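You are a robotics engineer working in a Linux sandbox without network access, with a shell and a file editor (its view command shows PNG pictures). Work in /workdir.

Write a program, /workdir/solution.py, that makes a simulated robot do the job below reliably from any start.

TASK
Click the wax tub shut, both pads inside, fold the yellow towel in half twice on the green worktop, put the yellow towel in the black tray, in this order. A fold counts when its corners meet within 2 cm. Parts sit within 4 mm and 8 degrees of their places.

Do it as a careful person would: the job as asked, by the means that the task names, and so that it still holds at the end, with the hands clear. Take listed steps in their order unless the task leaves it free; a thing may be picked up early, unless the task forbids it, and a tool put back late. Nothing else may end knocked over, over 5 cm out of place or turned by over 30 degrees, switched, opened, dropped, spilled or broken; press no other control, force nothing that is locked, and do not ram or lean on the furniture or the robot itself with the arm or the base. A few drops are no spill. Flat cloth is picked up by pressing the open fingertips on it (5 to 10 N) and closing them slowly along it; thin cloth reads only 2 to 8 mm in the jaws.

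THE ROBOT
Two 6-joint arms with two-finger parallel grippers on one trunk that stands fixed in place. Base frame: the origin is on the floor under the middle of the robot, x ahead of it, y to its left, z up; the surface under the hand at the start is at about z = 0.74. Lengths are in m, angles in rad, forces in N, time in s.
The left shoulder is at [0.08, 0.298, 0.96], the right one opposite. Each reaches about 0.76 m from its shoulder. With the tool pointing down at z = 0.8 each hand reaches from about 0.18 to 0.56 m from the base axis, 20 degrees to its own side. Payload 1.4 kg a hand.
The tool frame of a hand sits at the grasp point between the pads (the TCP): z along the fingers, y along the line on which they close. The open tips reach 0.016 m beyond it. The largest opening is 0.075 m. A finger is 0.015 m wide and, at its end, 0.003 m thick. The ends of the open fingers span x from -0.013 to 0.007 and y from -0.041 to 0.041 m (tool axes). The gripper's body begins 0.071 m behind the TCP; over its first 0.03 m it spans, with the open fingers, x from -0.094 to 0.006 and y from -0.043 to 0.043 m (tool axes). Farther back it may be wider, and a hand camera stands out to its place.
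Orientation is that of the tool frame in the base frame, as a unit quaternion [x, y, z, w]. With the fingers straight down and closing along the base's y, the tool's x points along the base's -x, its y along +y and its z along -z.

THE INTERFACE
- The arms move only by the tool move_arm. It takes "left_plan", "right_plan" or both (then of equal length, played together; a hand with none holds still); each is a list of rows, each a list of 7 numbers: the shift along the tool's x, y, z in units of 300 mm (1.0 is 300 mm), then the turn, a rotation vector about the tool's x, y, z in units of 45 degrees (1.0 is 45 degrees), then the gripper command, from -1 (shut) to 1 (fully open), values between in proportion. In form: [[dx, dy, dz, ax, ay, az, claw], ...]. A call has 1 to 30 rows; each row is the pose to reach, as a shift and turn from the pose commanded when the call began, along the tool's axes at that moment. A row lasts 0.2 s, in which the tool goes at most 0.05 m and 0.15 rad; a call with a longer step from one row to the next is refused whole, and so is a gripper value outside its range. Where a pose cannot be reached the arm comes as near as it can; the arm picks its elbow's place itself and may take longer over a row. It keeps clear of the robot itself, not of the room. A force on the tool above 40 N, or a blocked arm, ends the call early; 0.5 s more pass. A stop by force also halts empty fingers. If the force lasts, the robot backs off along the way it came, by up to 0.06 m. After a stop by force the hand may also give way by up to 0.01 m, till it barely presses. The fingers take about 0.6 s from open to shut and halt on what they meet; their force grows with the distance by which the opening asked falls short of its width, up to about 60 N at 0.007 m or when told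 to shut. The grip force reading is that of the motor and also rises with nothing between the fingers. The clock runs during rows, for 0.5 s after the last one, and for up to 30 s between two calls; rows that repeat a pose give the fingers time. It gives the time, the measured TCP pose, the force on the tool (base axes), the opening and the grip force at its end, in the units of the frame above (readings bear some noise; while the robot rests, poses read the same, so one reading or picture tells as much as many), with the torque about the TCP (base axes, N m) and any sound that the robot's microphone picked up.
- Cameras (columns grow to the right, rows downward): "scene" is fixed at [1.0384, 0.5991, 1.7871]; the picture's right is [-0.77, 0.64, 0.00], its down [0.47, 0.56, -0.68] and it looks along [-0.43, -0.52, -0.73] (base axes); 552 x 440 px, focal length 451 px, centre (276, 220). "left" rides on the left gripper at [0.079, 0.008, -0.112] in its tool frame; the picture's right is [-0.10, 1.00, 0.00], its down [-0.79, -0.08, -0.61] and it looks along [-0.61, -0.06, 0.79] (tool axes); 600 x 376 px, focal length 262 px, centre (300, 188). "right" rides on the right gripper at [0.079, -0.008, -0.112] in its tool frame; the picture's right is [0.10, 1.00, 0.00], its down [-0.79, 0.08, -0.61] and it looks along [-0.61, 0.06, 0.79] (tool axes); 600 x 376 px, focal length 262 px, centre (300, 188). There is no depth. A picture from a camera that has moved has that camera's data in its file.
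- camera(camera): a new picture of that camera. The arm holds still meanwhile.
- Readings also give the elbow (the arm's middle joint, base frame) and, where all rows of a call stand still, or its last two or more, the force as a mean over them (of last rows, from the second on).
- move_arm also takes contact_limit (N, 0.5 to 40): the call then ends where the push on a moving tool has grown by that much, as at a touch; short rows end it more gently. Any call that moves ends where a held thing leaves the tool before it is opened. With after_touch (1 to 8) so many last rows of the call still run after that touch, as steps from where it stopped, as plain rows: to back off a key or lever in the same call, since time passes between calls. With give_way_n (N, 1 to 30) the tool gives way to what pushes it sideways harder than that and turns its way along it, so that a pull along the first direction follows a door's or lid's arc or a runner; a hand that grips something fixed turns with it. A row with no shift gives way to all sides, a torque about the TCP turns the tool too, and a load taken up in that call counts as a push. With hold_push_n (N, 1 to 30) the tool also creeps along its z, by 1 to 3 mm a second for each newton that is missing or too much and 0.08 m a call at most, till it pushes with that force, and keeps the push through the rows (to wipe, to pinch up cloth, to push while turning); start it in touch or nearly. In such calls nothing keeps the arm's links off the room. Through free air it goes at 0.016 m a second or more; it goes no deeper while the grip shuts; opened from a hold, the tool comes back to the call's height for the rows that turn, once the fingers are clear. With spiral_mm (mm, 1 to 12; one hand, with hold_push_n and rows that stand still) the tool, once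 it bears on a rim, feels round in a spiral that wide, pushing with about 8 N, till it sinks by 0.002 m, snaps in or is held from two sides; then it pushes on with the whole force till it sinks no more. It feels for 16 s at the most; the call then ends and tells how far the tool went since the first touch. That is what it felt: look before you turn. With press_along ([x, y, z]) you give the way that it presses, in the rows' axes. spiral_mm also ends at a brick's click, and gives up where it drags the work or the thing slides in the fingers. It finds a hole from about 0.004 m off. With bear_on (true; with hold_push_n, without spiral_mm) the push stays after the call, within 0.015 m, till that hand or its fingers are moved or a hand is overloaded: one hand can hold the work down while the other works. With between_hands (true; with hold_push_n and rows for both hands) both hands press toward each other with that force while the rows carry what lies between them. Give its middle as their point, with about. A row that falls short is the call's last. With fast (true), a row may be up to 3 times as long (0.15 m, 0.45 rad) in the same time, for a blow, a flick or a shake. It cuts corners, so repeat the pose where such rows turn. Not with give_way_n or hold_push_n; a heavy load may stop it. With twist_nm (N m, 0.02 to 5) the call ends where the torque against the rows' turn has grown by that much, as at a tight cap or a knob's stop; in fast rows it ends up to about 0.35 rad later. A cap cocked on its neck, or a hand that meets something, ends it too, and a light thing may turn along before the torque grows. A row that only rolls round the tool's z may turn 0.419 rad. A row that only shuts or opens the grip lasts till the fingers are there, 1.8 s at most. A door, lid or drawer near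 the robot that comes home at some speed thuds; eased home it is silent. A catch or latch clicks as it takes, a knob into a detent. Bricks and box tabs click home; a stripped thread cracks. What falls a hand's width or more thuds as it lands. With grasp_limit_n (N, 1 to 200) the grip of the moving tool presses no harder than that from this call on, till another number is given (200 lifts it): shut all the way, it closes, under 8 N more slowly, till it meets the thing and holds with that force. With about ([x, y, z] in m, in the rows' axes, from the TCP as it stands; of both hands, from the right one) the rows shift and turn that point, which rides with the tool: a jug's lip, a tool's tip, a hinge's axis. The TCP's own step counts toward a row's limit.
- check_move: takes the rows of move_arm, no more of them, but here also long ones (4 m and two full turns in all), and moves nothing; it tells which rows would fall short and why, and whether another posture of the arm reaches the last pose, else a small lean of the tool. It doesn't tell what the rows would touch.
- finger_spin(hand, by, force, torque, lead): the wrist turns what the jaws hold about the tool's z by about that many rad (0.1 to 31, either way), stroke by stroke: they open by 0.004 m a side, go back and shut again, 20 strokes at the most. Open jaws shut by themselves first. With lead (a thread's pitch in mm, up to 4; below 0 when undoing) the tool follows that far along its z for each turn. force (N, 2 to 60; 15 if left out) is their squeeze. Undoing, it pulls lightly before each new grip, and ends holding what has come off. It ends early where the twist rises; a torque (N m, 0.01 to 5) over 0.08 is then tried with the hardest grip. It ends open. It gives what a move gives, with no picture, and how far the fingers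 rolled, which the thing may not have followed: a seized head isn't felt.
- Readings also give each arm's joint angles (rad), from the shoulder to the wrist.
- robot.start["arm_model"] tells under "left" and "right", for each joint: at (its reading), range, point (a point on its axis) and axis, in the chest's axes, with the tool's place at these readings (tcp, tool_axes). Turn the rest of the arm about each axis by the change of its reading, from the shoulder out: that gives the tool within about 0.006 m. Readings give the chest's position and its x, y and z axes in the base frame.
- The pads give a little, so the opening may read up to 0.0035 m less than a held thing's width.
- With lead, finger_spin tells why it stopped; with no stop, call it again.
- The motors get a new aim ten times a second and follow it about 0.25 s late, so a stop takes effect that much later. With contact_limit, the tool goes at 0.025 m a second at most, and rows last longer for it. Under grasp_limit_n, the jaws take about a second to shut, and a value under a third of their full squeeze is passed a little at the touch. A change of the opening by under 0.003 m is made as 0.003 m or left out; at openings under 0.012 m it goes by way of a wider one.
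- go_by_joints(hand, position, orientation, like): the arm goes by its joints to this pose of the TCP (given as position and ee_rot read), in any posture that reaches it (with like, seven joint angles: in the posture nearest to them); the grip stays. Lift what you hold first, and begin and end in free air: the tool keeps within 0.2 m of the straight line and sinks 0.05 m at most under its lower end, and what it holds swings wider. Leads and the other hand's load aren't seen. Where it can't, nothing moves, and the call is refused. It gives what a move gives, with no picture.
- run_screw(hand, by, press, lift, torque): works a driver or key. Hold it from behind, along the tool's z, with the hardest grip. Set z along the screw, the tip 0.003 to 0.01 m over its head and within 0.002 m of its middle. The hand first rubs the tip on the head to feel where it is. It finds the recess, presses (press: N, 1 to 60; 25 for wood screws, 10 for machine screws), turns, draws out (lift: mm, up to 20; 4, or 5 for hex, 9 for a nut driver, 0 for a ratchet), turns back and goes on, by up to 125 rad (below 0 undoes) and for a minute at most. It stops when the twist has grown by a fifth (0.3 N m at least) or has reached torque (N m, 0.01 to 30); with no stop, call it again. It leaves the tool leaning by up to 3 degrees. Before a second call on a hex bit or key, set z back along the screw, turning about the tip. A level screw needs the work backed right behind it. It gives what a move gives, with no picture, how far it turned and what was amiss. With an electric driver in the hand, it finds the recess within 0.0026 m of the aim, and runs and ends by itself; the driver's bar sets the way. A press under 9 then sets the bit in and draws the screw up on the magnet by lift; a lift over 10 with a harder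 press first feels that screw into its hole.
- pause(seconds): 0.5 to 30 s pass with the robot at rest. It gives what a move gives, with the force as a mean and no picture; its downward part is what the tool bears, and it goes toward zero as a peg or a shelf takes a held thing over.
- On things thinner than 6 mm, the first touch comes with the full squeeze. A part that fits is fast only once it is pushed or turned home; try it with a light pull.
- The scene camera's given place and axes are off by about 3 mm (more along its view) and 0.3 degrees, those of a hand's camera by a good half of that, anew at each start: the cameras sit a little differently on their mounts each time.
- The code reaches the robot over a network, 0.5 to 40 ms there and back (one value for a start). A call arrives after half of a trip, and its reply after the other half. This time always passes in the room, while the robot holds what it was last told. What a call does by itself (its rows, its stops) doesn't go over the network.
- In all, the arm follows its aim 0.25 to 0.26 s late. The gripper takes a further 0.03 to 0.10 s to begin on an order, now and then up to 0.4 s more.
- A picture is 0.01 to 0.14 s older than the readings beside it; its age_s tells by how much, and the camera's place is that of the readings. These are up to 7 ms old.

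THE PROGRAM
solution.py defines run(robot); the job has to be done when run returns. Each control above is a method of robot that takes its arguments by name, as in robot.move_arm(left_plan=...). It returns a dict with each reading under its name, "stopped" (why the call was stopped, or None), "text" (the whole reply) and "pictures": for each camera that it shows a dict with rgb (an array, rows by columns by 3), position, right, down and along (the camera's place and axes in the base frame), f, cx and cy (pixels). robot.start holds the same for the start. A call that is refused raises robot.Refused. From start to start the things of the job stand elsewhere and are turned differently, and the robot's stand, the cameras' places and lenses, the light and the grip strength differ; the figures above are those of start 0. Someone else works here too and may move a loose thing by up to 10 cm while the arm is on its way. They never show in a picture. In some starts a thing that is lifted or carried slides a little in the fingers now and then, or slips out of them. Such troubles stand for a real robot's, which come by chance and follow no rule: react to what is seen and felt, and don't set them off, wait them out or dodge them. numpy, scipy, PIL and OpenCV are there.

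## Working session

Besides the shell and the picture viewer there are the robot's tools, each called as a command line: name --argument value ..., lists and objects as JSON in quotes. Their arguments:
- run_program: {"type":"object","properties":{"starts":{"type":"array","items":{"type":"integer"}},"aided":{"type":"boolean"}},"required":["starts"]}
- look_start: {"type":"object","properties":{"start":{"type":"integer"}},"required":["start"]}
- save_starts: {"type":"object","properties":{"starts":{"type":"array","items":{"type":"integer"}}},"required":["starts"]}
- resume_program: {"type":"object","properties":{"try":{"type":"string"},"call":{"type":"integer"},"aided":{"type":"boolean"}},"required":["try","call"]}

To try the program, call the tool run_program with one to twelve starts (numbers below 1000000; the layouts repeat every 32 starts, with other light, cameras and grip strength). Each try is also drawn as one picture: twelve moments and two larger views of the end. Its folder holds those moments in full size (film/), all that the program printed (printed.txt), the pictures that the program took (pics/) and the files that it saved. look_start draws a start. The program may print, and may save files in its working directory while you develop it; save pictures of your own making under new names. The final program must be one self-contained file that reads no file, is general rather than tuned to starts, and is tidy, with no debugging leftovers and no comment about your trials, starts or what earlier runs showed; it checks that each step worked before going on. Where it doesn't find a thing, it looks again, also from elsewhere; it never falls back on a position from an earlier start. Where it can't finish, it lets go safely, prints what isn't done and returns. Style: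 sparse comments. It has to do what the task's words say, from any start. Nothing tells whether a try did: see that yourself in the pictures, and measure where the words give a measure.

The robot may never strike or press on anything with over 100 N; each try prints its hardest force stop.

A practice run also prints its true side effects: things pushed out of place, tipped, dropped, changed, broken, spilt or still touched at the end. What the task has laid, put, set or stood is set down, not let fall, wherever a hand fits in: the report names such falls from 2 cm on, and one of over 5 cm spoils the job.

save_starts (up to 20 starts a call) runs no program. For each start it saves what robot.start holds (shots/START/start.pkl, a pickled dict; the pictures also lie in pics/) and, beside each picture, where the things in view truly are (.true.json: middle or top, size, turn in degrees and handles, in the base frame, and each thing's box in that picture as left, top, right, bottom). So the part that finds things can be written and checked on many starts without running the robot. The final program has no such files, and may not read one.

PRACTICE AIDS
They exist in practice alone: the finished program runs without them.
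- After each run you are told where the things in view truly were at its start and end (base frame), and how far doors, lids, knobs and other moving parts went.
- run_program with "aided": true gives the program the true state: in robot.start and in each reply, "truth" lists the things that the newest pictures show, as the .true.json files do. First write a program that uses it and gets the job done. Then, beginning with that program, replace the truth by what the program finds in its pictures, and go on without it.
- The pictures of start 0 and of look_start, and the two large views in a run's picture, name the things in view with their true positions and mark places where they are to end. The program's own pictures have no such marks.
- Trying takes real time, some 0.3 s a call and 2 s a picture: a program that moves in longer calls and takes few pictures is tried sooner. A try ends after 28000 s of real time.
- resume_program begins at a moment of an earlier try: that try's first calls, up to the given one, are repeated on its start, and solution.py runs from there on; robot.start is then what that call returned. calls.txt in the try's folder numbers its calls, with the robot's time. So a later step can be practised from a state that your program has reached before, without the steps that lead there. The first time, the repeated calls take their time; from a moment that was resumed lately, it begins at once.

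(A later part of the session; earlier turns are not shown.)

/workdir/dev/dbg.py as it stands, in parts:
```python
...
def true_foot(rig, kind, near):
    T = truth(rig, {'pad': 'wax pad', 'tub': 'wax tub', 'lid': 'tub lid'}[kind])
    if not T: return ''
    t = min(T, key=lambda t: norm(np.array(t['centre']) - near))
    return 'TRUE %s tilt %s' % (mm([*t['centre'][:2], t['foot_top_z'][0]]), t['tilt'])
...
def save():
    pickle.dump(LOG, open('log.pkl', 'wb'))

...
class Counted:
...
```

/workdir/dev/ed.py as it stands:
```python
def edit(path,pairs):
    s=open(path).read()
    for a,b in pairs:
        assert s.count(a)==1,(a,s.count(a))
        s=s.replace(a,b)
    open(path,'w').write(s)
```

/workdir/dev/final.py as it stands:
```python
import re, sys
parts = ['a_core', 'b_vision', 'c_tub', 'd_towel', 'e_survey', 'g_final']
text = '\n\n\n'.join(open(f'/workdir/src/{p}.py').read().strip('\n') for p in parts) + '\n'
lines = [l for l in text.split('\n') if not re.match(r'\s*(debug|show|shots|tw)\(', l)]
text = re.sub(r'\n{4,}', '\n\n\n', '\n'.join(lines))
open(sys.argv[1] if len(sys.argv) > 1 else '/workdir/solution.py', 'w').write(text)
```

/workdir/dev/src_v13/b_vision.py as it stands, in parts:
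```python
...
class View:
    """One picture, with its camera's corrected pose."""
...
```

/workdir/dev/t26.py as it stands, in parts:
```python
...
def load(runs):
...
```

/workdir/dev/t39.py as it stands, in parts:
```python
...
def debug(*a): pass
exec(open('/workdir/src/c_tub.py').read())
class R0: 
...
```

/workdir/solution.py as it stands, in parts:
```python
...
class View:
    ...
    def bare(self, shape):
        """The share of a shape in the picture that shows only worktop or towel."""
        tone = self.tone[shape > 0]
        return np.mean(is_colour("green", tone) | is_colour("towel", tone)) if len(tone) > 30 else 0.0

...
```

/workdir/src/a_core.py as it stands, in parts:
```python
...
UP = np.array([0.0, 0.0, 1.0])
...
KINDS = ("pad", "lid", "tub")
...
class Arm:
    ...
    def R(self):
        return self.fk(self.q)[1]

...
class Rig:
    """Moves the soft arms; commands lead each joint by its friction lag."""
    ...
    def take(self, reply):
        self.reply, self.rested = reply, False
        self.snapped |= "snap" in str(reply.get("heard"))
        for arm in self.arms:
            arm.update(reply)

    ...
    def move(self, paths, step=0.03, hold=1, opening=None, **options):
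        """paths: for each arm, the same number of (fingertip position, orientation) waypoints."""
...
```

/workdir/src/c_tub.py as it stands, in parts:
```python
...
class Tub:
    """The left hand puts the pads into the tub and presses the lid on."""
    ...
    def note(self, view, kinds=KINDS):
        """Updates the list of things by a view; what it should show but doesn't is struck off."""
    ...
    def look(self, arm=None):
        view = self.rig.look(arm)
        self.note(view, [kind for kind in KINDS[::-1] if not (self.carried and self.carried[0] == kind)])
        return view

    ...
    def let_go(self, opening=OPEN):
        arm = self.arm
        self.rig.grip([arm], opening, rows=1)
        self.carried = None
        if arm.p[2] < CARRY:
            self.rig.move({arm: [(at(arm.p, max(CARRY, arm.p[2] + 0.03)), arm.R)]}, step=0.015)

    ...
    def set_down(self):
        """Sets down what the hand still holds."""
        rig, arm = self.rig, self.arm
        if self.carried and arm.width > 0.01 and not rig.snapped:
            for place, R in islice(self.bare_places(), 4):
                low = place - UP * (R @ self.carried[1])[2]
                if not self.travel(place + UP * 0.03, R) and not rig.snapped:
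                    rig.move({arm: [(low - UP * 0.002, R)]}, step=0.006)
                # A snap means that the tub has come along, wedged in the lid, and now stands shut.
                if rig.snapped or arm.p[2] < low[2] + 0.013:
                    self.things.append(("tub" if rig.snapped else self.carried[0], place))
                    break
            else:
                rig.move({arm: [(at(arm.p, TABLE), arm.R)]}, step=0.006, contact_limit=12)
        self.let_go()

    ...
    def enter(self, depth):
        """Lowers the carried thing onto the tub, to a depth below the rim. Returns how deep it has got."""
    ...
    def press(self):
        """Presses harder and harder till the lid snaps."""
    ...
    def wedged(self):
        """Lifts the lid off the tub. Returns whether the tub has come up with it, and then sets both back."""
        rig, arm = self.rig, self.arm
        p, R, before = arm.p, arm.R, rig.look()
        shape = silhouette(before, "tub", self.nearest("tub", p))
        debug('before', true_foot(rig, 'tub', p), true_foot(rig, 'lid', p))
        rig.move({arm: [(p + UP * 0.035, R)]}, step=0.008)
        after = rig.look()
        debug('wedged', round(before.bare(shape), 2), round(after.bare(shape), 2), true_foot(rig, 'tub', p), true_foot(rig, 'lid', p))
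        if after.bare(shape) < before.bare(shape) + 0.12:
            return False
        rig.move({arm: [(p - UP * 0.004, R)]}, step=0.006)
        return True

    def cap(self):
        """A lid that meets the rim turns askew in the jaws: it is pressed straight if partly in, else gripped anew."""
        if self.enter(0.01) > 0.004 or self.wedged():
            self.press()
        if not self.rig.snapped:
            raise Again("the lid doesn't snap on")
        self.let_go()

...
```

View /workdir/runs/165_start634/film.png

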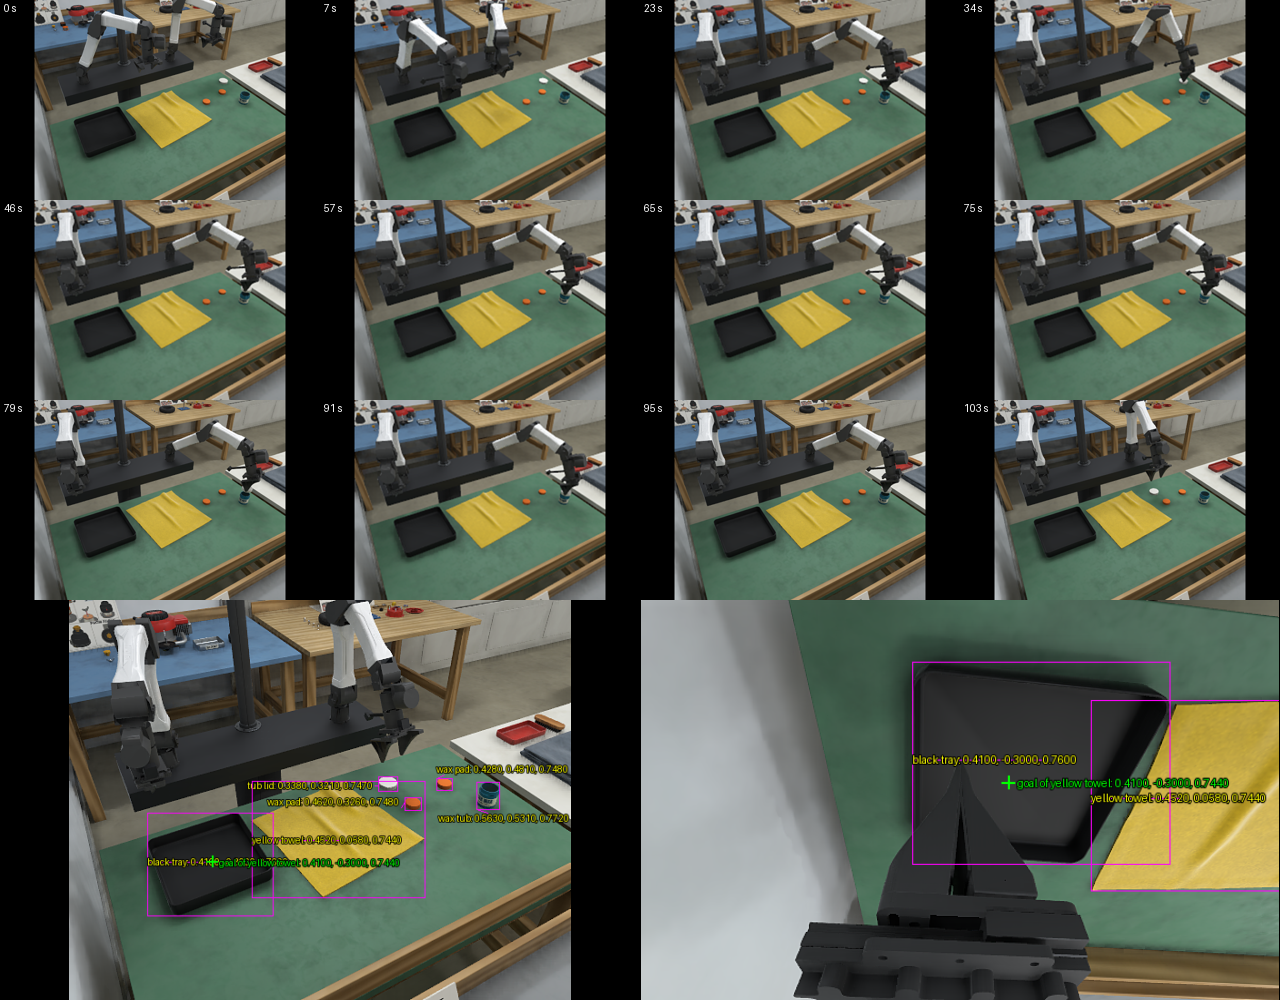

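```bash
cd /workdir && tail -12 runs/165_start634/calls.txt; python3 - <<'E'
import pickle
L=pickle.load(open('runs/165_start634/log.pkl','rb'))
print(type(L), len(L))
for e in (L if isinstance(L,list) else L['log'])[-10:]:
    print(str(e)[:900]); print()
E
cat dev/dbg.py
```

```text
94 91.9 s move_arm
95 93.1 s pause
96 93.1 s camera
97 93.2 s camera
98 94.9 s move_arm
99 95.0 s camera
100 95.0 s camera
101 95.1 s check_move
102 98.7 s move_arm
103 100.2 s move_arm
104 101.0 s move_arm
105 103.2 s move_arm
<class 'list'> 145
('pic', 'scene', {'position': array([ 1.3017, -0.462 ,  1.614 ]), 'right': array([0.4782, 0.8782, 0.    ]), 'down': array([ 0.5367, -0.2923, -0.7915]), 'along': array([-0.6951,  0.3785, -0.6112]), 'f': 507.1, 'cx': 276.0, 'cy': 220.0, 'age_s': 0.119, 'rgb': array([[[ 98,  63,  46],
        [ 85,  63,  48],
        [106,  97,  91],
        ...,
        [141, 144, 139],
        [141, 147, 143],
        [140, 141, 140]],

       [[101,  80,  69],
        [ 86,  75,  65],
        [ 97,  97,  88],
        ...,
        [140, 147, 140],
        [142, 148, 144],
        [140, 142, 140]],

       [[ 95,  89,  82],
        [ 84,  83,  77],
        [ 95,  98,  93],
        ...,
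        [136, 145, 138],
        [140, 147, 141],
        [141, 145, 139]],

       ...,

       [[173, 186, 189],
        [178, 190, 194],
        [172, 186, 192],
        ...,
        [128, 137, 139],
        [128, 137, 13

('pic', 'scene', {'position': array([ 1.3017, -0.462 ,  1.614 ]), 'right': array([0.4782, 0.8782, 0.    ]), 'down': array([ 0.5367, -0.2923, -0.7915]), 'along': array([-0.6951,  0.3785, -0.6112]), 'f': 507.1, 'cx': 276.0, 'cy': 220.0, 'age_s': 0.136, 'rgb': array([[[102,  63,  48],
        [ 92,  63,  54],
        [109,  98,  91],
        ...,
        [137, 146, 140],
        [146, 152, 146],
        [142, 147, 138]],

       [[ 96,  76,  64],
        [ 89,  74,  64],
        [ 99,  94,  88],
        ...,
        [138, 146, 141],
        [141, 147, 143],
        [139, 144, 135]],

       [[ 90,  84,  75],
        [ 87,  86,  75],
        [102, 103,  96],
        ...,
        [139, 144, 138],
        [141, 147, 139],
        [140, 146, 137]],

       ...,

       [[165, 178, 186],
        [170, 185, 190],
        [170, 185, 190],
        ...,
        [129, 140, 142],
        [128, 139, 14

('move', {'stopped': None, 'text': "clock: 98.7\nleft_position: [0.3373, 0.3218, 0.7821]\nleft_ee_rot: [-0.078, 0.971, 0.011, 0.227]\nleft_contact_force: [-0.1, 0.4, 0.5]\nleft_ft_torque: [-0.03, 0.07, -0.04]\nleft_grip_width: 0.0581\nleft_grip_force: 45.6\nleft_joint angles: [-0.077, 0.161, 0.0, 2.59, -0.068, 1.593, 0.079]\nleft_elbow: [0.1223, 0.3049, 1.2212]\nright_position: [0.2916, -0.3812, 0.9469]\nright_ee_rot: [-0.013, 1.0, 0.0, -0.012]\nright_contact_force: [-0.8, 0.6, -0.9]\nright_ft_torque: [-0.05, 0.01, -0.02]\nright_grip_width: 0.0\nright_grip_force: 36.4\nright_joint angles: [-0.279, 0.087, 0.0, 1.871, 1.206, 1.578, -0.305]\nright_elbow: [0.1009, -0.3119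, 1.223]\nleft joints allow a turn about the tool's z of: [2.269, -2.094]\nchest position: [0.0001, -0.0, 0.9599]\nchest axes: [[1.0, 0.0, 0.0], [0.0, 1.0, 0.0], [0.0, 0.0, 1.0]]", 'clock': 98.7, 'left_position': [0.3373, 0.

('play', {'left': {'q0': array([-0.43803285,  0.95656453,  0.94553814,  0.77616408,  1.58701001,
        0.06500789]), 'cmd': array([[-4.11786662e-01,  7.94261586e-01,  1.20300836e+00,
         6.54274946e-01,  1.57375448e+00,  3.92479884e-02],
       [-3.94128190e-01,  6.83283438e-01,  1.39554022e+00,
         5.71824877e-01,  1.56821597e+00,  2.68524228e-02],
       [-3.74400140e-01,  5.83798794e-01,  1.56057584e+00,
         5.05384999e-01,  1.56352858e+00,  1.63425865e-02],
       [-3.52240804e-01,  4.91149801e-01,  1.70701630e+00,
         4.50692812e-01,  1.55985253e+00,  8.04364757e-03],
       [-3.27189322e-01,  4.02590568e-01,  1.83971921e+00,
         4.05588230e-01,  1.55739012e+00,  2.37040488e-03],
       [-2.98676933e-01,  3.16365392e-01,  1.96141050e+00,
         3.69065357e-01,  1.55639205e+00, -1.65720245e-04],
       [-2.65989767e-01,  2.31193762e-01,  2.07372639e+00,
 

('move', {'stopped': None, 'text': "clock: 100.2\nleft_position: [0.3369, 0.3232, 0.7632]\nleft_ee_rot: [-0.08, 0.971, 0.012, 0.226]\nleft_contact_force: [-6.9, -1.3, 17.7]\nleft_ft_torque: [0.24, 0.17, 0.11]\nleft_grip_width: 0.0581\nleft_grip_force: 45.3\nleft_joint angles: [-0.082, 0.244, 0.0, 2.608, -0.168, 1.593, 0.077]\nleft_elbow: [0.144, 0.3069, 1.2161]\nright_position: [0.2916, -0.3812, 0.9469]\nright_ee_rot: [-0.013, 1.0, 0.0, -0.012]\nright_contact_force: [-0.5, 0.7, -0.2]\nright_ft_torque: [-0.01, -0.01, -0.02]\nright_grip_width: 0.0\nright_grip_force: 35.5\nright_joint angles: [-0.279, 0.087, 0.0, 1.871, 1.206, 1.578, -0.305]\nright_elbow: [0.1009, -0.3119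, 1.223]\nleft joints allow a turn about the tool's z of: [2.269, -2.094]\nchest position: [-0.0002, -0.0002, 0.9599]\nchest axes: [[1.0, 0.0, 0.0003], [0.0, 1.0, 0.0002], [-0.0003, -0.0002, 1.0]]", 'clock': 100.2, 'left_po

('play', {'left': {'q0': array([-0.07726974,  0.15959269,  2.59063218, -0.06718862,  1.59316364,
        0.07894229]), 'cmd': array([[-0.08060893,  0.20701392,  2.59321186, -0.11607805,  1.59281758,
         0.07641283],
       [-0.08064926,  0.23508763,  2.61090429, -0.15383154,  1.59406601,
         0.07577305],
       [-0.08069077,  0.26366895,  2.61249905, -0.19139588,  1.60390884,
         0.07512296],
       [-0.0807335 ,  0.29271268,  2.61338679, -0.22871655,  1.60514596,
         0.07446259],
       [-0.0807335 ,  0.29271268,  2.61338679, -0.22871655,  1.60514596,
         0.07446259]]), 'q': array([-0.08214328,  0.24464374,  2.60855519, -0.16779051,  1.59308484,
        0.07697528]), 'force': array([-6.9, -1.3, 17.7])}}, None)

('move', {'stopped': 'stopped in row 2 (left hand): the force on the tool passed its limit at 40 N (the readings are from after the stop); the commanded pose is now the measured one', 'text': "clock: 101.0\nleft_position: [0.338, 0.3224, 0.7615]\nleft_ee_rot: [-0.079, 0.971, 0.01, 0.227]\nleft_contact_force: [-1.6, -2.0, 6.7]\nleft_ft_torque: [0.35, 0.08, 0.1]\nleft_grip_width: 0.0748\nleft_grip_force: 0.1\nleft_joint angles: [-0.079, 0.257, 0.0, 2.606, -0.18, 1.592, 0.079]\nleft_elbow: [0.147, 0.3071, 1.2148]\nright_position: [0.2916, -0.3813, 0.9467]\nright_ee_rot: [-0.013, 1.0, 0.0, -0.011]\nright_contact_force: [0.0, 0.1, -0.6]\nright_ft_torque: [-0.04, 0.01, -0.02]\nright_grip_width: 0.0\nright_grip_force: 35.8\nright_joint angles: [-0.279, 0.087, 0.0, 1.871, 1.206, 1.578, -0.304]\nright_elbow: [0.1009, -0.3119,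 1.223]\nleft joints allow a turn about the tool's z of: [2.269, -2.094]

('play', {'left': {'q0': array([-0.08214328,  0.24464374,  2.60855519, -0.16779051,  1.59308484,
        0.07697528]), 'cmd': array([[-0.08214328,  0.24464374,  2.60855519, -0.16779051,  1.59308484,
         0.07697528],
       [-0.08214328,  0.24464374,  2.60855519, -0.16779051,  1.59308484,
         0.07697528]]), 'q': array([-0.07966572,  0.25483469,  2.60750921, -0.17869792,  1.59239821,
        0.07887157]), 'force': array([-1.6, -2. ,  6.7])}}, 'stopped in row 2 (left hand): the force on the tool passed its limit at 40 N (the readings are from after the stop); the commanded pose is now the measured one')

('move', {'stopped': None, 'text': "clock: 103.2\nleft_position: [0.3382, 0.3227, 0.8656]\nleft_ee_rot: [-0.079, 0.97, 0.01, 0.231]\nleft_contact_force: [0.0, -0.3, -2.2]\nleft_ft_torque: [-0.02, -0.01, 0.04]\nleft_grip_width: 0.075\nleft_grip_force: 0.1\nleft_joint angles: [-0.082, -0.115, 0.0, 2.433, 0.358, 1.59, 0.077]\nleft_elbow: [0.0498, 0.299, 1.2218]\nright_position: [0.2916, -0.3813, 0.9467]\nright_ee_rot: [-0.012, 1.0, -0.001, -0.011]\nright_contact_force: [-0.5, 0.5, -1.3]\nright_ft_torque: [0.0, 0.04, 0.01]\nright_grip_width: 0.0\nright_grip_force: 36.1\nright_joint angles: [-0.279, 0.087, 0.0, 1.871, 1.206, 1.578, -0.304]\nright_elbow: [0.1009, -0.3119, 1.223]\nleft joints allow a turn about the tool's z of: [2.269, -2.094]\nchest position: [0.0001, -0.0, 0.9599]\nchest axes: [[1.0, 0.0, 0.0], [0.0, 1.0, 0.0], [0.0, 0.0, 1.0]]\nstops so far: 1, the hardest at 40 N", 'clock':

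('play', {'left': {'q0': array([-0.07966572,  0.25483469,  2.60750921, -0.17869792,  1.59239821,
        0.07887157]), 'cmd': array([[-0.08056974,  0.16756891,  2.57908531, -0.08534858,  1.59156365,
         0.0770423 ],
       [-0.08056974,  0.10480141,  2.56135669, -0.00484722,  1.59156365,
         0.0770423 ],
       [-0.08056974,  0.04703844,  2.5395401 ,  0.07473783,  1.59156365,
         0.0770423 ],
       [-0.08056974, -0.00543676,  2.51387087,  0.15288796,  1.59156365,
         0.0770423 ],
       [-0.08056974, -0.05249599,  2.48459134,  0.2292326 ,  1.59156365,
         0.0770423 ],
       [-0.08056974, -0.09414273,  2.45193837,  0.30353829,  1.59156365,
         0.0770423 ],
       [-0.08056974, -0.13048358,  2.41613363,  0.37568994,  1.59156365,
         0.0770423 ],
       [-0.08056974, -0.13048358,  2.41613363,  0.37568994,  1.59156365,
         0.0770423 ]]), 'q': array([



import pickle, time
np.set_printoptions(precision=4, suppress=True, linewidth=200)
LOG = []
RIG = []
def mm(v): return np.round(np.asarray(v) * 1000, 1)
def debug(*a):
    with open('debug.txt', 'a') as f: print('%6.1f' % (RIG[0].reply['clock'] if RIG else 0), *a, file=f)
_take, _look, _play = Rig.take, Rig.look, Rig.play
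def take(self, reply):
    RIG[:] = [self]
    _take(self, reply)
    self.truth = reply.get('truth')
    LOG.append(('move', {k: v for k, v in reply.items() if k != 'pictures'}))
    if reply['stopped']: debug('STOP', reply['stopped'])
    extra = [l for l in reply['text'].split('\n') if not l.startswith(('left_', 'right_', 'clock', 'chest', 'left joints', 'right joints', 'stopped', 'stops so far'))]
    if extra: debug('TEXT', extra)
def play(self, plans, **o):
    q0 = {a.name: a.motor for a in plans}
    r = _play(self, plans, **o)
    LOG.append(('play', {a.name: dict(q0=q0[a.name], cmd=np.array([x[0] for x in p]), q=a.motor, force=a.force) for a, p in plans.items()}, r))
    return r
def look(self, arm=None):
    name = arm.name if arm else 'scene'
    if arm and not self.rested:
        self.take(self.robot.pause(seconds=0.7)); self.rested = True
    r = self.robot.camera(camera=name)
    if 'heard' in r.get('text', ''): debug('CAMTEXT', r['text'])
    self.truth = r.get('truth')
    v = View(r['pictures'][name], arm, self.scene_fix)
    LOG.append(('pic', name, r['pictures'][name], dict(p=v.p, R=v.R, hand=arm and (arm.p, arm.R, arm.width), fix=[(a.offsets, a.shift) for a in self.arms], scene_fix=self.scene_fix), r.get('truth'), self.reply['clock']))
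    return v
Rig.take, Rig.look, Rig.play = take, look, play
def truth(rig, name):
    return [t for t in getattr(rig, 'truth', None) or [] if t['name'] == name]
def true_foot(rig, kind, near):
    T = truth(rig, {'pad': 'wax pad', 'tub': 'wax tub', 'lid': 'tub lid'}[kind])
    if not T: return ''
    t = min(T, key=lambda t: norm(np.array(t['centre']) - near))
    return 'TRUE %s tilt %s' % (mm([*t['centre'][:2], t['foot_top_z'][0]]), t['tilt'])
def show(rig, tag='', arms=None):
    s = tag
    for a in arms or rig.arms[:1]:
        s += ' | %s tip %s F %s w %.1f g %.0f' % (a.name[0], mm(a.p), a.force.round(1), a.width * 1000, rig.reply[a.name + '_grip_force'])
    debug(s)
def tw(rig, tag=''):
    t = truth(rig, 'yellow towel')
    if t:
        C = np.array(t[0]['own_corners']); debug('   TOWEL', tag, (C * 1000).round().astype(int).tolist(), t[0]['top_z'], t[0]['lies_open']); return C
def save():
    pickle.dump(LOG, open('log.pkl', 'wb'))

LAYOUTS = [[0.304, 0.104, 0.693, -0.206], [0.344, 0.162, 0.754, -0.119], [0.322, 0.102, 0.712, -0.206], [0.281, -0.003, 0.699, -0.273], [0.281, 0.003, 0.673, -0.303], [0.25, 0.155, 0.652, -0.137], [0.381, 0.1, 0.781, -0.196], [0.272, 0.014, 0.674, -0.278], [0.32, 0.005, 0.708, -0.306], [0.3, 0.155, 0.704, -0.135], [0.315, 0.097, 0.684, -0.236], [0.306, 0.124, 0.7, -0.179], [0.289, 0.209, 0.671, -0.109], [0.38, 0.248, 0.725, -0.111], [0.256, 0.057, 0.663, -0.228], [0.287, -0.008, 0.699, -0.286], [0.258, 0.206, 0.635, -0.119], [0.351, 0.201, 0.728, -0.124], [0.271, 0.052, 0.661, -0.257], [0.394, 0.059, 0.796, -0.234], [0.264, 0.123, 0.653, -0.187], [0.256, 0.098, 0.659, -0.193], [0.233, 0.148, 0.631, -0.151], [0.313, 0.134, 0.731, -0.135], [0.25, 0.113, 0.647, -0.186], [0.319, 0.12, 0.715, -0.181], [0.254, 0.202, 0.652, -0.095], [0.297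, -0.015, 0.724, -0.269], [0.223, 0.053, 0.649, -0.204], [0.27, 0.229, 0.666, -0.072], [0.264, 0.147, 0.664, -0.148], [0.361, 0.144, 0.757, -0.157]]
def which(robot):
    C = towel_corners(View(robot.start['pictures']['scene']))
    return int(np.argmin(np.linalg.norm(np.array(LAYOUTS) - np.r_[C[0, :2], C[2, :2]], axis=1)))
class Counted:
    def __init__(self, robot, n=0): self.r, self.n, self.start, self.Refused = robot, n, robot.start, robot.Refused
    def __getattr__(self, name):
        def call(**k):
            self.n += name != 'check_move'
            return getattr(self.r, name)(**k)
        return call
def mark(rig, name, **state):
    robot, rig.robot = rig.robot, None
    pickle.dump(dict(n=robot.n, rig={k: v for k, v in rig.__dict__.items() if k not in ('left', 'right', 'arms')}, arms=[a.__dict__ for a in rig.arms], state=state), open('state_%s.pkl' % name, 'wb'))
    rig.robot = robot
    debug('MARK', name, robot.n)
def restore(robot, path):
    S = pickle.load(open(path, 'rb'))
    rig = Rig.__new__(Rig); rig.__dict__.update(S['rig'])
    rig.arms = rig.left, rig.right = Arm.__new__(Arm), Arm.__new__(Arm)
    for a, d in zip(rig.arms, S['arms']): a.__dict__.update(d)
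    rig.robot = Counted(robot, S['n']); RIG[:] = [rig]
    return rig, S['state']
def shots(rig, tag, arms=None, scene=True):
    show(rig, tag, arms or rig.arms)
    for a in arms or rig.arms: rig.look(a)
    if scene: rig.look()
    return tw(rig, tag)
P = {}
def variant(robot=None, key=None):
    D = eval(open('/workdir/dev/variants.txt').read())
    v = dict(D.get('all', {}), **D.get(which(robot) if key is None else key, {}))
    debug('VARIANT', v)
    return v
def restore_any(robot):
    import glob
    for path in sorted(glob.glob('/workdir/runs/*/state_*.pkl'))[::-1]:
        r = pickle.load(open(path, 'rb'))['rig']['reply']
        if abs(r['clock'] - robot.start['clock']) < 0.35 and norm(np.array(r['right_position']) - robot.start['right_position']) < 0.002:
            rig, state = restore(robot, path)
            debug('RESTORED', path)
            return rig, path
    raise RuntimeError('no state')
```

save_starts --starts '[1115]'

```text
shots/1115: start.pkl, pics/000_scene.true.json, pics/000_right.true.json, pics/000_left.true.json
```

```bash
cd /workdir && cat > src/f_wedge2.py <<'E'


def run(robot):
    start = pickle.load(open('/workdir/shots/1115/start.pkl', 'rb'))
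    robot = Counted(robot); robot.start = start
    rig = Rig(robot); rig.take(robot.pause(seconds=0.5))
    for a in rig.arms: a.sent = a.motor; a.opening = 0.0; a.q = a.motor
    tub = Tub(rig)
    tub.note(View(start['pictures']['scene']), KINDS[::-1])
    debug(tub.things)
    tub.things = [t for t in tub.things if t[0] == 'tub']
    tub.pads = 2
    tub.carried = ('lid', np.array([-0.001, -0.001, 0.008]), rig.left.R.T)
    w = tub.wedged()
    debug('WEDGED', w)
    if w: tub.press()
    debug('SNAP', rig.snapped)
    tub.let_go()
    rig.look()
    debug(true_foot(rig, 'tub', rig.left.p), true_foot(rig, 'lid', rig.left.p))
    save()
E
python3 - <<'E'
exec(open('/workdir/dev/ed.py').read())
edit('/workdir/src/c_tub.py', [("rig.move({arm: [(low - UP * 0.002, R)]}, step=0.006)\n                # A snap", "rig.move({arm: [(low + UP * 0.001, R)]}, step=0.006)\n                # A snap")])
E
./mk.sh src/c_tub.py src/d_towel.py src/e_survey.py src/f_wedge2.py
```

```text
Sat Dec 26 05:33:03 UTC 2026
```

resume_program --try "162_start1115" --call 154 --aided true

```text
start 1115: the program ran to its end; ended at 169 s after 9 calls; force stops 0; side effects: none; picture: runs/167_start1115/film.png
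truly, at the start (base frame, m): wax tub middle [0.435, 0.223, 0.772], turned -26.0 degrees; wax pad middle [0.321, 0.062, 0.748], turned -19.0 degrees; wax pad middle [0.578, 0.117, 0.748], turned -74.0 degrees; tub lid middle [0.398, 0.321, 0.747], turned 70.0 degrees; yellow towel middle [0.509, -0.138, 0.744], its own corners [[0.297, -0.015, 0.744], [0.376, -0.349, 0.743], [0.724, -0.269, 0.745], [0.639, 0.076, 0.744]], 98% lying open; green worktop top [0.552, -0.15, 0.74], turned -90.0 degrees; black tray top [0.41, -0.5, 0.744], turned -90.0 degrees
truly, at the end (base frame, m): wax tub middle [0.435, 0.223, 0.772], turned -25.0 degrees; tub lid middle [0.435, 0.223, 0.799], turned 35.0 degrees; yellow towel middle [0.509, -0.138, 0.744], its own corners [[0.297, -0.015, 0.744], [0.376, -0.349, 0.743], [0.724, -0.269, 0.745], [0.639, 0.076, 0.744]], 98% lying open; green worktop top [0.552, -0.15, 0.74], turned -90.0 degrees; black tray top [0.41, -0.5, 0.744], turned -90.0 degrees; black tray middle [0.41, -0.5, 0.76], turned -90.0 degrees
```

```bash
cd /workdir && cat runs/167_start1115/debug.txt | cut -c1-250
```

```text
 162.5 TEXT ['heard: snap']
 162.5 [('tub', array([0.4395, 0.2226, 0.74  ])), ('lid', array([0.3996, 0.3213, 0.74  ])), ('pad', array([0.3234, 0.0624, 0.74  ])), ('pad', array([0.5809, 0.1173, 0.74  ]))]
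 162.5 before TRUE [438. 223. 740.] tilt 0 TRUE [438. 223. 792.] tilt 0
 164.3 wedged 0.04 0.2 TRUE [436. 223. 756.] tilt 1 TRUE [437. 223. 808.] tilt 1
 166.1 WEDGED True
 167.0 SNAP True
 169.4 TRUE [435. 223. 740.] tilt 0 TRUE [435. 223. 792.] tilt 0
```

```bash
cd /workdir && python3 - <<'E'
exec(open('/workdir/dev/ed.py').read())
edit('/workdir/src/c_tub.py', [("if self.enter(0.01) > 0.004 or self.wedged():", "if self.enter(0.01) > 0.004 or (not self.rig.snapped and self.wedged()):"),
("""        after = rig.look()
        debug('wedged', round(before.bare(shape), 2), round(after.bare(shape), 2), true_foot(rig, 'tub', p), true_foot(rig, 'lid', p))
        if after.bare(shape) < before.bare(shape) + 0.12:
""", """        if rig.look().bare(shape) < before.bare(shape) + 0.12:
""")])
E
python3 dev/final.py && python3 -m py_compile solution.py && grep -nE "debug|P\.get|truth|show\(|shots\(|open\(|tw\(" solution.py; awk 'length>140' solution.py; wc -l solution.py; python3 -m pyflakes solution.py 2>&1 | head; cp solution.py dev/final_v14.py; rm -rf dev/src_v14; cp -r src dev/src_v14; diff dev/final_v13.py solution.py
```

```text
1461 solution.py
python3.13: No module named pyflakes
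3c3
< from itertools import product
---
> from itertools import islice, product
937,941c937,938
<     def set_down(self):
<         """Puts what the hand still holds on a bare place that it can reach at any tilt."""
<         rig, arm = self.rig, self.arm
<         if not self.carried or arm.width < 0.01 or rig.snapped:
<             return self.let_go()
---
>     def bare_places(self):
>         """Places on the bare worktop that the hand can reach at any tilt, each with the orientation for it."""
950,956c947,964
<                 if best and not self.travel(place + UP * 0.03, best[2]):
<                     low = place - UP * (best[2] @ self.carried[1])[2]
<                     rig.move({arm: [(low - UP * 0.002, best[2])]}, step=0.006)
<                     if arm.p[2] < low[2] + 0.013:
<                         self.things.append((self.carried[0], place))
<                         return self.let_go()
<         raise Trouble("there is no bare place to set a thing down")
---
>                 if best:
>                     yield place, best[2]
> 
>     def set_down(self):
>         """Sets down what the hand still holds."""
>         rig, arm = self.rig, self.arm
>         if self.carried and arm.width > 0.01 and not rig.snapped:
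>             for place, R in islice(self.bare_places(), 4):
>                 low = place - UP * (R @ self.carried[1])[2]
>                 if not self.travel(place + UP * 0.03, R) and not rig.snapped:
>                     rig.move({arm: [(low + UP * 0.001, R)]}, step=0.006)
>                 # A snap means that the tub has come along, wedged in the lid, and now stands shut.
>                 if rig.snapped or arm.p[2] < low[2] + 0.013:
>                     self.things.append(("tub" if rig.snapped else self.carried[0], place))
>                     break
>             else:
>                 rig.move({arm: [(at(arm.p, TABLE), arm.R)]}, step=0.006, contact_limit=12)
>         self.let_go()
1045a1054,1064
>     def wedged(self):
>         """Lifts the lid off the tub. Returns whether the tub has come up with it, and then sets both back."""
>         rig, arm = self.rig, self.arm
>         p, R, before = arm.p, arm.R, rig.look()
>         shape = silhouette(before, "tub", self.nearest("tub", p))
>         rig.move({arm: [(p + UP * 0.035, R)]}, step=0.008)
>         if rig.look().bare(shape) < before.bare(shape) + 0.12:
>             return False
>         rig.move({arm: [(p - UP * 0.004, R)]}, step=0.006)
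>         return True
> 
1048c1067
<         if self.enter(0.01) > 0.004:
---
>         if self.enter(0.01) > 0.004 or (not self.rig.snapped and self.wedged()):
```

run_program --starts '[1120,1121,1122,1123,1124,1125,1126,1127,1128,1129,1130,1131]'

```text
start 1120: the program ran to its end; ended at 285 s after 237 calls; force stops 0; side effects: none; picture: runs/168_start1120/film.png
truly, at the start (base frame, m): wax tub middle [0.521, 0.421, 0.772], turned -122.0 degrees; wax pad middle [0.546, 0.19, 0.748], turned -23.0 degrees; wax pad middle [0.328, 0.356, 0.748], turned 1.0 degrees; tub lid middle [0.442, 0.222, 0.747], turned 128.0 degrees; yellow towel middle [0.498, -0.047, 0.744], its own corners [[0.304, 0.104, 0.744], [0.338, -0.238, 0.743], [0.693, -0.206, 0.745], [0.656, 0.147, 0.744]], 97% lying open; green worktop top [0.602, -0.05, 0.74], turned -90.0 degrees; black tray top [0.46, -0.4, 0.744], turned -90.0 degrees
truly, at the end (base frame, m): wax tub middle [0.521, 0.422, 0.772], turned -123.0 degrees; tub lid middle [0.521, 0.422, 0.799], turned 54.0 degrees; yellow towel middle [0.462, -0.412, 0.756], its own corners [[0.542, -0.328, 0.752], [0.542, -0.314, 0.751], [0.543, -0.323, 0.765], [0.541, -0.327, 0.747]], 26% lying open; green worktop top [0.602, -0.05, 0.74], turned -90.0 degrees; black tray top [0.46, -0.4, 0.744], turned -90.0 degrees; black tray middle [0.46, -0.4, 0.76], turned -90.0 degrees

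start 1121: the program ran to its end; ended at 315 s after 272 calls; force stops 0; side effects: none; picture: runs/168_start1121/film.png
truly, at the start (base frame, m): wax tub middle [0.474, 0.49, 0.772], turned -164.0 degrees; wax pad middle [0.36, 0.364, 0.748], turned -97.0 degrees; wax pad middle [0.516, 0.244, 0.748], turned 112.0 degrees; tub lid middle [0.497, 0.383, 0.747], turned -170.0 degrees; yellow towel middle [0.548, 0.026, 0.744], its own corners [[0.344, 0.162, 0.744], [0.402, -0.176, 0.743], [0.754, -0.119, 0.745], [0.692, 0.231, 0.744]], 98% lying open; green worktop top [0.652, 0.0, 0.74], turned -90.0 degrees; black tray top [0.51, -0.35, 0.744], turned -90.0 degrees
truly, at the end (base frame, m): wax tub middle [0.474, 0.489, 0.772], turned -164.0 degrees; tub lid middle [0.474, 0.489, 0.799], turned 164.0 degrees; yellow towel middle [0.518, -0.353, 0.756], its own corners [[0.589, -0.252, 0.753], [0.579, -0.25, 0.758], [0.586, -0.264, 0.764], [0.589, -0.248, 0.747]], 26% lying open; green worktop top [0.652, 0.0, 0.74], turned -90.0 degrees; black tray top [0.51, -0.35, 0.744], turned -90.0 degrees; black tray middle [0.51, -0.35, 0.76], turned -90.0 degrees

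start 1122: the program ran to its end; ended at 346 s after 298 calls; force stops 0; side effects: none; picture: runs/168_start1122/film.png
truly, at the start (base frame, m): wax tub middle [0.426, 0.425, 0.772], turned 135.0 degrees; wax pad middle [0.539, 0.415, 0.748], turned 43.0 degrees; wax pad middle [0.638, 0.208, 0.748], turned -52.0 degrees; tub lid middle [0.418, 0.275, 0.747], turned 55.0 degrees; yellow towel middle [0.516, -0.048, 0.744], its own corners [[0.322, 0.102, 0.744], [0.357, -0.24, 0.743], [0.712, -0.206, 0.745], [0.673, 0.147, 0.744]], 98% lying open; green worktop top [0.602, -0.05, 0.74], turned -90.0 degrees; black tray top [0.46, -0.4, 0.744], turned -90.0 degrees
truly, at the end (base frame, m): wax tub middle [0.425, 0.428, 0.772], turned 134.0 degrees; tub lid middle [0.425, 0.428, 0.799], turned 78.0 degrees; yellow towel middle [0.46, -0.406, 0.756], its own corners [[0.533, -0.31, 0.752], [0.533, -0.306, 0.757], [0.538, -0.319, 0.767], [0.532, -0.309, 0.747]], 26% lying open; green worktop top [0.602, -0.05, 0.74], turned -90.0 degrees; black tray top [0.46, -0.4, 0.744], turned -90.0 degrees; black tray middle [0.46, -0.4, 0.76], turned -90.0 degrees

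start 1123: the program ran to its end; ended at 310 s after 280 calls; force stops 0; side effects: none; picture: runs/168_start1123/film.png
truly, at the start (base frame, m): wax tub middle [0.405, 0.176, 0.772], turned 116.0 degrees; wax pad middle [0.29, 0.117, 0.748], turned -167.0 degrees; wax pad middle [0.628, 0.195, 0.748], turned -116.0 degrees; tub lid middle [0.517, 0.326, 0.747], turned -112.0 degrees; yellow towel middle [0.489, -0.134, 0.744], its own corners [[0.281, -0.003, 0.744], [0.348, -0.34, 0.743], [0.699, -0.273, 0.745], [0.627, 0.075, 0.744]], 98% lying open; green worktop top [0.602, -0.15, 0.74], turned -90.0 degrees; black tray top [0.46, -0.5, 0.744], turned -90.0 degrees
truly, at the end (base frame, m): wax tub middle [0.404, 0.177, 0.772], turned 116.0 degrees; tub lid middle [0.404, 0.177, 0.799], turned -75.0 degrees; yellow towel middle [0.468, -0.514, 0.756], its own corners [[0.541, -0.422, 0.752], [0.539, -0.409, 0.753], [0.544, -0.421, 0.764], [0.541, -0.421, 0.747]], 26% lying open; green worktop top [0.602, -0.15, 0.74], turned -90.0 degrees; black tray top [0.46, -0.5, 0.744], turned -90.0 degrees; black tray middle [0.46, -0.5, 0.76], turned -90.0 degrees

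start 1124: the program ran to its end; ended at 294 s after 259 calls; force stops 0; side effects: none; picture: runs/168_start1124/film.png
truly, at the start (base frame, m): wax tub middle [0.419, 0.174, 0.772], turned 169.0 degrees; wax pad middle [0.602, 0.212, 0.748], turned 180.0 degrees; wax pad middle [0.515, 0.113, 0.748], turned 36.0 degrees; tub lid middle [0.298, 0.3, 0.747], turned 16.0 degrees; yellow towel middle [0.476, -0.146, 0.744], its own corners [[0.281, 0.003, 0.744], [0.318, -0.339, 0.743], [0.673, -0.303, 0.745], [0.632, 0.05, 0.744]], 98% lying open; green worktop top [0.602, -0.15, 0.74], turned -90.0 degrees; black tray top [0.46, -0.5, 0.744], turned -90.0 degrees; black tray middle [0.46, -0.5, 0.76], turned -90.0 degrees
truly, at the end (base frame, m): wax tub middle [0.419, 0.174, 0.772], turned 169.0 degrees; tub lid middle [0.419, 0.174, 0.799], turned -2.0 degrees; yellow towel middle [0.461, -0.508, 0.756], its own corners [[0.532, -0.412, 0.752], [0.533, -0.406, 0.757], [0.538, -0.423, 0.765], [0.533, -0.412, 0.747]], 26% lying open; green worktop top [0.602, -0.15, 0.74], turned -90.0 degrees; black tray top [0.46, -0.5, 0.744], turned -90.0 degrees; black tray middle [0.46, -0.5, 0.76], turned -90.0 degrees

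start 1125: the program ran to its end; ended at 296 s after 272 calls; force stops 0; side effects: none; picture: runs/168_start1125/film.png
truly, at the start (base frame, m): wax tub middle [0.343, 0.304, 0.772], turned -173.0 degrees; wax pad middle [0.528, 0.32, 0.748], turned 60.0 degrees; wax pad middle [0.434, 0.446, 0.748], turned -103.0 degrees; tub lid middle [0.209, 0.316, 0.747], turned -86.0 degrees; yellow towel middle [0.45, 0.013, 0.744], its own corners [[0.25, 0.155, 0.744], [0.299, -0.185, 0.743], [0.652, -0.137, 0.745], [0.599, 0.214, 0.744]], 98% lying open; green worktop top [0.502, 0.0, 0.74], turned -90.0 degrees; black tray top [0.36, -0.35, 0.744], turned -90.0 degrees; black tray middle [0.36, -0.35, 0.76], turned -90.0 degrees
truly, at the end (base frame, m): wax tub middle [0.346, 0.307, 0.772], turned -176.0 degrees; tub lid middle [0.346, 0.307, 0.799], turned -74.0 degrees; yellow towel middle [0.361, -0.359, 0.756], its own corners [[0.434, -0.262, 0.752], [0.435, -0.257, 0.757], [0.441, -0.274, 0.765], [0.435, -0.264, 0.747]], 27% lying open; green worktop top [0.502, 0.0, 0.74], turned -90.0 degrees; black tray top [0.36, -0.35, 0.744], turned -90.0 degrees; black tray middle [0.36, -0.35, 0.76], turned -90.0 degrees

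start 1126: the program ran to its end; ended at 321 s after 272 calls; force stops 0; side effects: none; picture: runs/168_start1126/film.png
truly, at the start (base frame, m): wax tub middle [0.393, 0.368, 0.772], turned -162.0 degrees; wax pad middle [0.691, 0.274, 0.748], turned 167.0 degrees; wax pad middle [0.41, 0.271, 0.748], turned 81.0 degrees; tub lid middle [0.443, 0.183, 0.747], turned 58.0 degrees; yellow towel middle [0.58, -0.044, 0.744], its own corners [[0.381, 0.1, 0.744], [0.426, -0.241, 0.743], [0.781, -0.197, 0.745], [0.731, 0.156, 0.744]], 98% lying open; green worktop top [0.652, -0.05, 0.74], turned -90.0 degrees; black tray top [0.51, -0.4, 0.744], turned -90.0 degrees
truly, at the end (base frame, m): wax tub middle [0.394, 0.369, 0.772], turned -162.0 degrees; tub lid middle [0.394, 0.369, 0.799], turned 87.0 degrees; yellow towel middle [0.515, -0.412, 0.756], its own corners [[0.595, -0.327, 0.752], [0.592, -0.311, 0.753], [0.596, -0.323, 0.764], [0.593, -0.323, 0.747]], 26% lying open; green worktop top [0.652, -0.05, 0.74], turned -90.0 degrees; black tray top [0.51, -0.4, 0.744], turned -90.0 degrees; black tray middle [0.51, -0.4, 0.76], turned -90.0 degrees

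start 1127: the program ran to its end; ended at 318 s after 290 calls; force stops 0; side effects: none; picture: runs/168_start1127/film.png
truly, at the start (base frame, m): wax tub middle [0.348, 0.074, 0.772], turned -9.0 degrees; wax pad middle [0.602, 0.16, 0.748], turned -11.0 degrees; wax pad middle [0.492, 0.323, 0.748], turned -154.0 degrees; tub lid middle [0.326, 0.177, 0.747], turned -41.0 degrees; yellow towel middle [0.472, -0.128, 0.744], its own corners [[0.272, 0.014, 0.744], [0.32, -0.326, 0.743], [0.674, -0.278, 0.745], [0.621, 0.073, 0.744]], 98% lying open; green worktop top [0.602, -0.15, 0.74], turned -90.0 degrees; black tray top [0.46, -0.5, 0.744], turned -90.0 degrees
truly, at the end (base frame, m): wax tub middle [0.347, 0.075, 0.772], turned -9.0 degrees; tub lid middle [0.347, 0.075, 0.799], turned -95.0 degrees; yellow towel middle [0.463, -0.501, 0.756], its own corners [[0.538, -0.405, 0.752], [0.529, -0.397, 0.757], [0.538, -0.41, 0.763], [0.539, -0.407, 0.747]], 26% lying open; green worktop top [0.602, -0.15, 0.74], turned -90.0 degrees; black tray top [0.46, -0.5, 0.744], turned -90.0 degrees; black tray middle [0.46, -0.5, 0.76], turned -90.0 degrees; red tray middle [0.36, 0.76, 0.753], turned -90.0 degrees

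start 1128: the program ran to its end; ended at 279 s after 238 calls; force stops 0; side effects: none; picture: runs/168_start1128/film.png
truly, at the start (base frame, m): wax tub middle [0.557, 0.339, 0.772], turned 72.0 degrees; wax pad middle [0.404, 0.113, 0.748], turned 67.0 degrees; wax pad middle [0.491, 0.164, 0.748], turned -9.0 degrees; tub lid middle [0.35, 0.249, 0.747], turned 66.0 degrees; yellow towel middle [0.513, -0.146, 0.744], its own corners [[0.32, 0.005, 0.744], [0.352, -0.336, 0.743], [0.708, -0.306, 0.745], [0.672, 0.048, 0.744]], 97% lying open; green worktop top [0.602, -0.15, 0.74], turned -90.0 degrees; black tray top [0.46, -0.5, 0.744], turned -90.0 degrees; red tray middle [0.36, 0.76, 0.753], turned -90.0 degrees
truly, at the end (base frame, m): wax tub middle [0.558, 0.341, 0.772], turned 71.0 degrees; tub lid middle [0.558, 0.341, 0.799], turned -179.0 degrees; yellow towel middle [0.47, -0.509, 0.756], its own corners [[0.554, -0.427, 0.752], [0.55, -0.415, 0.75], [0.555, -0.427, 0.764], [0.551, -0.421, 0.747]], 26% lying open; green worktop top [0.602, -0.15, 0.74], turned -90.0 degrees; black tray top [0.46, -0.5, 0.744], turned -90.0 degrees; black tray middle [0.46, -0.5, 0.76], turned -90.0 degrees; red tray middle [0.36, 0.76, 0.753], turned -90.0 degrees

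start 1129: the program ran to its end; ended at 269 s after 259 calls; force stops 0; side effects: none; picture: runs/168_start1129/film.png
truly, at the start (base frame, m): wax tub middle [0.337, 0.311, 0.772], turned 58.0 degrees; wax pad middle [0.194, 0.422, 0.748], turned -1.0 degrees; wax pad middle [0.479, 0.297, 0.748], turned -117.0 degrees; tub lid middle [0.306, 0.437, 0.747], turned -92.0 degrees; yellow towel middle [0.501, 0.014, 0.744], its own corners [[0.3, 0.155, 0.744], [0.351, -0.185, 0.743], [0.704, -0.135, 0.745], [0.649, 0.216, 0.744]], 97% lying open; green worktop top [0.502, 0.0, 0.74], turned -90.0 degrees; black tray top [0.36, -0.35, 0.744], turned -90.0 degrees; black tray middle [0.36, -0.35, 0.76], turned -90.0 degrees
truly, at the end (base frame, m): wax tub middle [0.337, 0.311, 0.772], turned 58.0 degrees; tub lid middle [0.337, 0.311, 0.799], turned -121.0 degrees; yellow towel middle [0.361, -0.352, 0.756], its own corners [[0.435, -0.256, 0.752], [0.434, -0.251, 0.758], [0.439, -0.264, 0.764], [0.434, -0.256, 0.747]], 26% lying open; green worktop top [0.502, 0.0, 0.74], turned -90.0 degrees; black tray top [0.36, -0.35, 0.744], turned -90.0 degrees; black tray middle [0.36, -0.35, 0.76], turned -90.0 degrees

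start 1130: the program ran to its end; ended at 293 s after 283 calls; force stops 0; side effects: none; picture: runs/168_start1130/film.png
truly, at the start (base frame, m): wax tub middle [0.26, 0.135, 0.772], turned 89.0 degrees; wax pad middle [0.366, 0.168, 0.748], turned 50.0 degrees; wax pad middle [0.507, 0.201, 0.748], turned -69.0 degrees; tub lid middle [0.209, 0.361, 0.747], turned -91.0 degrees; yellow towel middle [0.499, -0.065, 0.744], its own corners [[0.315, 0.097, 0.744], [0.327, -0.246, 0.743], [0.684, -0.236, 0.745], [0.669, 0.119, 0.744]], 98% lying open; green worktop top [0.502, -0.1, 0.74], turned -90.0 degrees; black tray top [0.36, -0.45, 0.744], turned -90.0 degrees
truly, at the end (base frame, m): wax tub middle [0.26, 0.136, 0.772], turned 89.0 degrees; tub lid middle [0.26, 0.136, 0.799], turned -154.0 degrees; yellow towel middle [0.365, -0.459, 0.757], its own corners [[0.445, -0.373, 0.752], [0.44, -0.361, 0.749], [0.446, -0.369, 0.763], [0.442, -0.369, 0.747]], 26% lying open; green worktop top [0.502, -0.1, 0.74], turned -90.0 degrees; black tray top [0.36, -0.45, 0.744], turned -90.0 degrees; black tray middle [0.36, -0.45, 0.76], turned -90.0 degrees

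start 1131: the program ran to its end; ended at 272 s after 260 calls; force stops 0; side effects: none; picture: runs/168_start1131/film.png
truly, at the start (base frame, m): wax tub middle [0.314, 0.168, 0.772], turned -32.0 degrees; wax pad middle [0.527, 0.285, 0.748], turned -125.0 degrees; wax pad middle [0.435, 0.248, 0.748], turned 85.0 degrees; tub lid middle [0.469, 0.447, 0.747], turned 31.0 degrees; yellow towel middle [0.502, -0.023, 0.744], its own corners [[0.306, 0.124, 0.744], [0.345, -0.217, 0.743], [0.7, -0.179, 0.745], [0.656, 0.174, 0.744]], 98% lying open; green worktop top [0.552, -0.05, 0.74], turned -90.0 degrees; black tray top [0.41, -0.4, 0.744], turned -90.0 degrees; black tray middle [0.41, -0.4, 0.76], turned -90.0 degrees
truly, at the end (base frame, m): wax tub middle [0.313, 0.168, 0.772], turned -32.0 degrees; tub lid middle [0.313, 0.168, 0.799], turned -16.0 degrees; yellow towel middle [0.409, -0.411, 0.756], its own corners [[0.486, -0.32, 0.752], [0.486, -0.312, 0.756], [0.492, -0.326, 0.765], [0.487, -0.321, 0.747]], 26% lying open; green worktop top [0.552, -0.05, 0.74], turned -90.0 degrees; black tray top [0.41, -0.4, 0.744], turned -90.0 degrees; black tray middle [0.41, -0.4, 0.76], turned -90.0 degrees
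```

```bash
cd /workdir && cat dev/t42.py; echo; cat dev/t58.py; ls runs/168_start1120; ls runs | sed 's/_start.*//' | sort | uniq -c | tail -25 | tr '\n' ' '
```

```text
import sys,glob,re,numpy as np
np.set_printoptions(precision=1,suppress=True,linewidth=250)
rows={}
for d in sorted(sum([glob.glob('/workdir/runs/%s_*'%a) for a in sys.argv[1].split(',')],[])):
    try: T=open(d+'/debug.txt').read()
    except: continue
    G=lambda tag:[np.array(eval(x),float) for x in re.findall(r'TOWEL %s (\[\[.*\]\])'%tag,T)]
    if not (G('FOLD1') and G('FOLD2') and G('STOWED')): continue
    F1,F2,S=G('FOLD1')[-1],G('FOLD2')[-1],G('STOWED')[-1]
    l=F1[3,:2]-F1[2,:2]; l/=np.linalg.norm(l); M=np.array([[l[1],-l[0]],l])
    v=(re.findall(r'VARIANT (.*)',T) or [''])[0]
    pw=lambda C,n=2:max(np.linalg.norm(C[i,:n]-C[j,:n]) for i in range(4) for j in range(i))
    f1=np.r_[M@(F1[0]-F1[3])[:2],M@(F1[1]-F1[2])[:2]]
    r=np.r_[f1,((F2[:3]-F2[3])[:,:2]@M.T).ravel(),(S[:3]-S[3])[:,:2].ravel(),max(np.hypot(*f1[:2]),np.hypot(*f1[2:])),pw(F2),pw(S),pw(F2,3),pw(S,3)]
    rows.setdefault(v if len(sys.argv)>3 else '',[]).append((d[14:],r))
H='Ax1 Ay1 Bx1 By1 Ax2 Ay2 Bx2 By2 Cx2 Cy2 Ax Ay Bx By Cx Cy m1 m2 mS m2_3 mS_3'.split()
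print(' '*14+' '.join('%5s'%h for h in H))
for v,L in rows.items():
    R=np.array([r for _,r in L]); print(v,len(R),'over 20:',(R[:,-5:]>20).sum(0))
    for n,r in sorted(L,key=lambda x:-x[1][-3])[:int(sys.argv[2])]: print(n.ljust(14)+' '.join('%5.0f'%x for x in r))
    print('mean'.ljust(14)+' '.join('%5.1f'%x for x in R.mean(0))); print('sd'.ljust(14)+' '.join('%5.1f'%x for x in R.std(0)))
np.save('/tmp/R.npy',R)

import sys,glob,re,numpy as np
for d in sorted(sum([glob.glob('/workdir/runs/%s_*'%a) for a in sys.argv[1].split(',')],[])):
    T=open(d+'/debug.txt').read()
    if 'MARK stow' not in T: print(d,'incomplete'); continue
    s=T[T.index('MARK second_fold'):T.index('MARK stow')]
    far=np.array(re.findall(r'corner \w+ right \[(.*?)\]',s)[-1].split(),float); Fa=np.array(eval(re.findall(r'TOWEL far (\[\[.*\]\])',s)[-1]))
    print(d[14:],'refine',[x[2] for x in re.findall(r'refine (\w+) (\d) (\S+)',T)],'Tfar %.0f'%(far[1]-Fa[3,1]),'over',re.findall(r'overhang \w+ \[(-?\d+)',T),'w',re.findall(r'lift \| r .* w ([\d.]+)',T),re.findall('AGAIN (.*)',T))
calls.txt
film
film.png
pics
printed.txt
solution.py
     12 143      12 144       3 145      10 146      12 147       4 148      12 149       1 150       1 151       1 152       1 153      12 154      12 155      12 156      12 157      12 158      12 159       1 160      12 161      12 162       1 163       1 164       8 165       1 167      12 168 
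```

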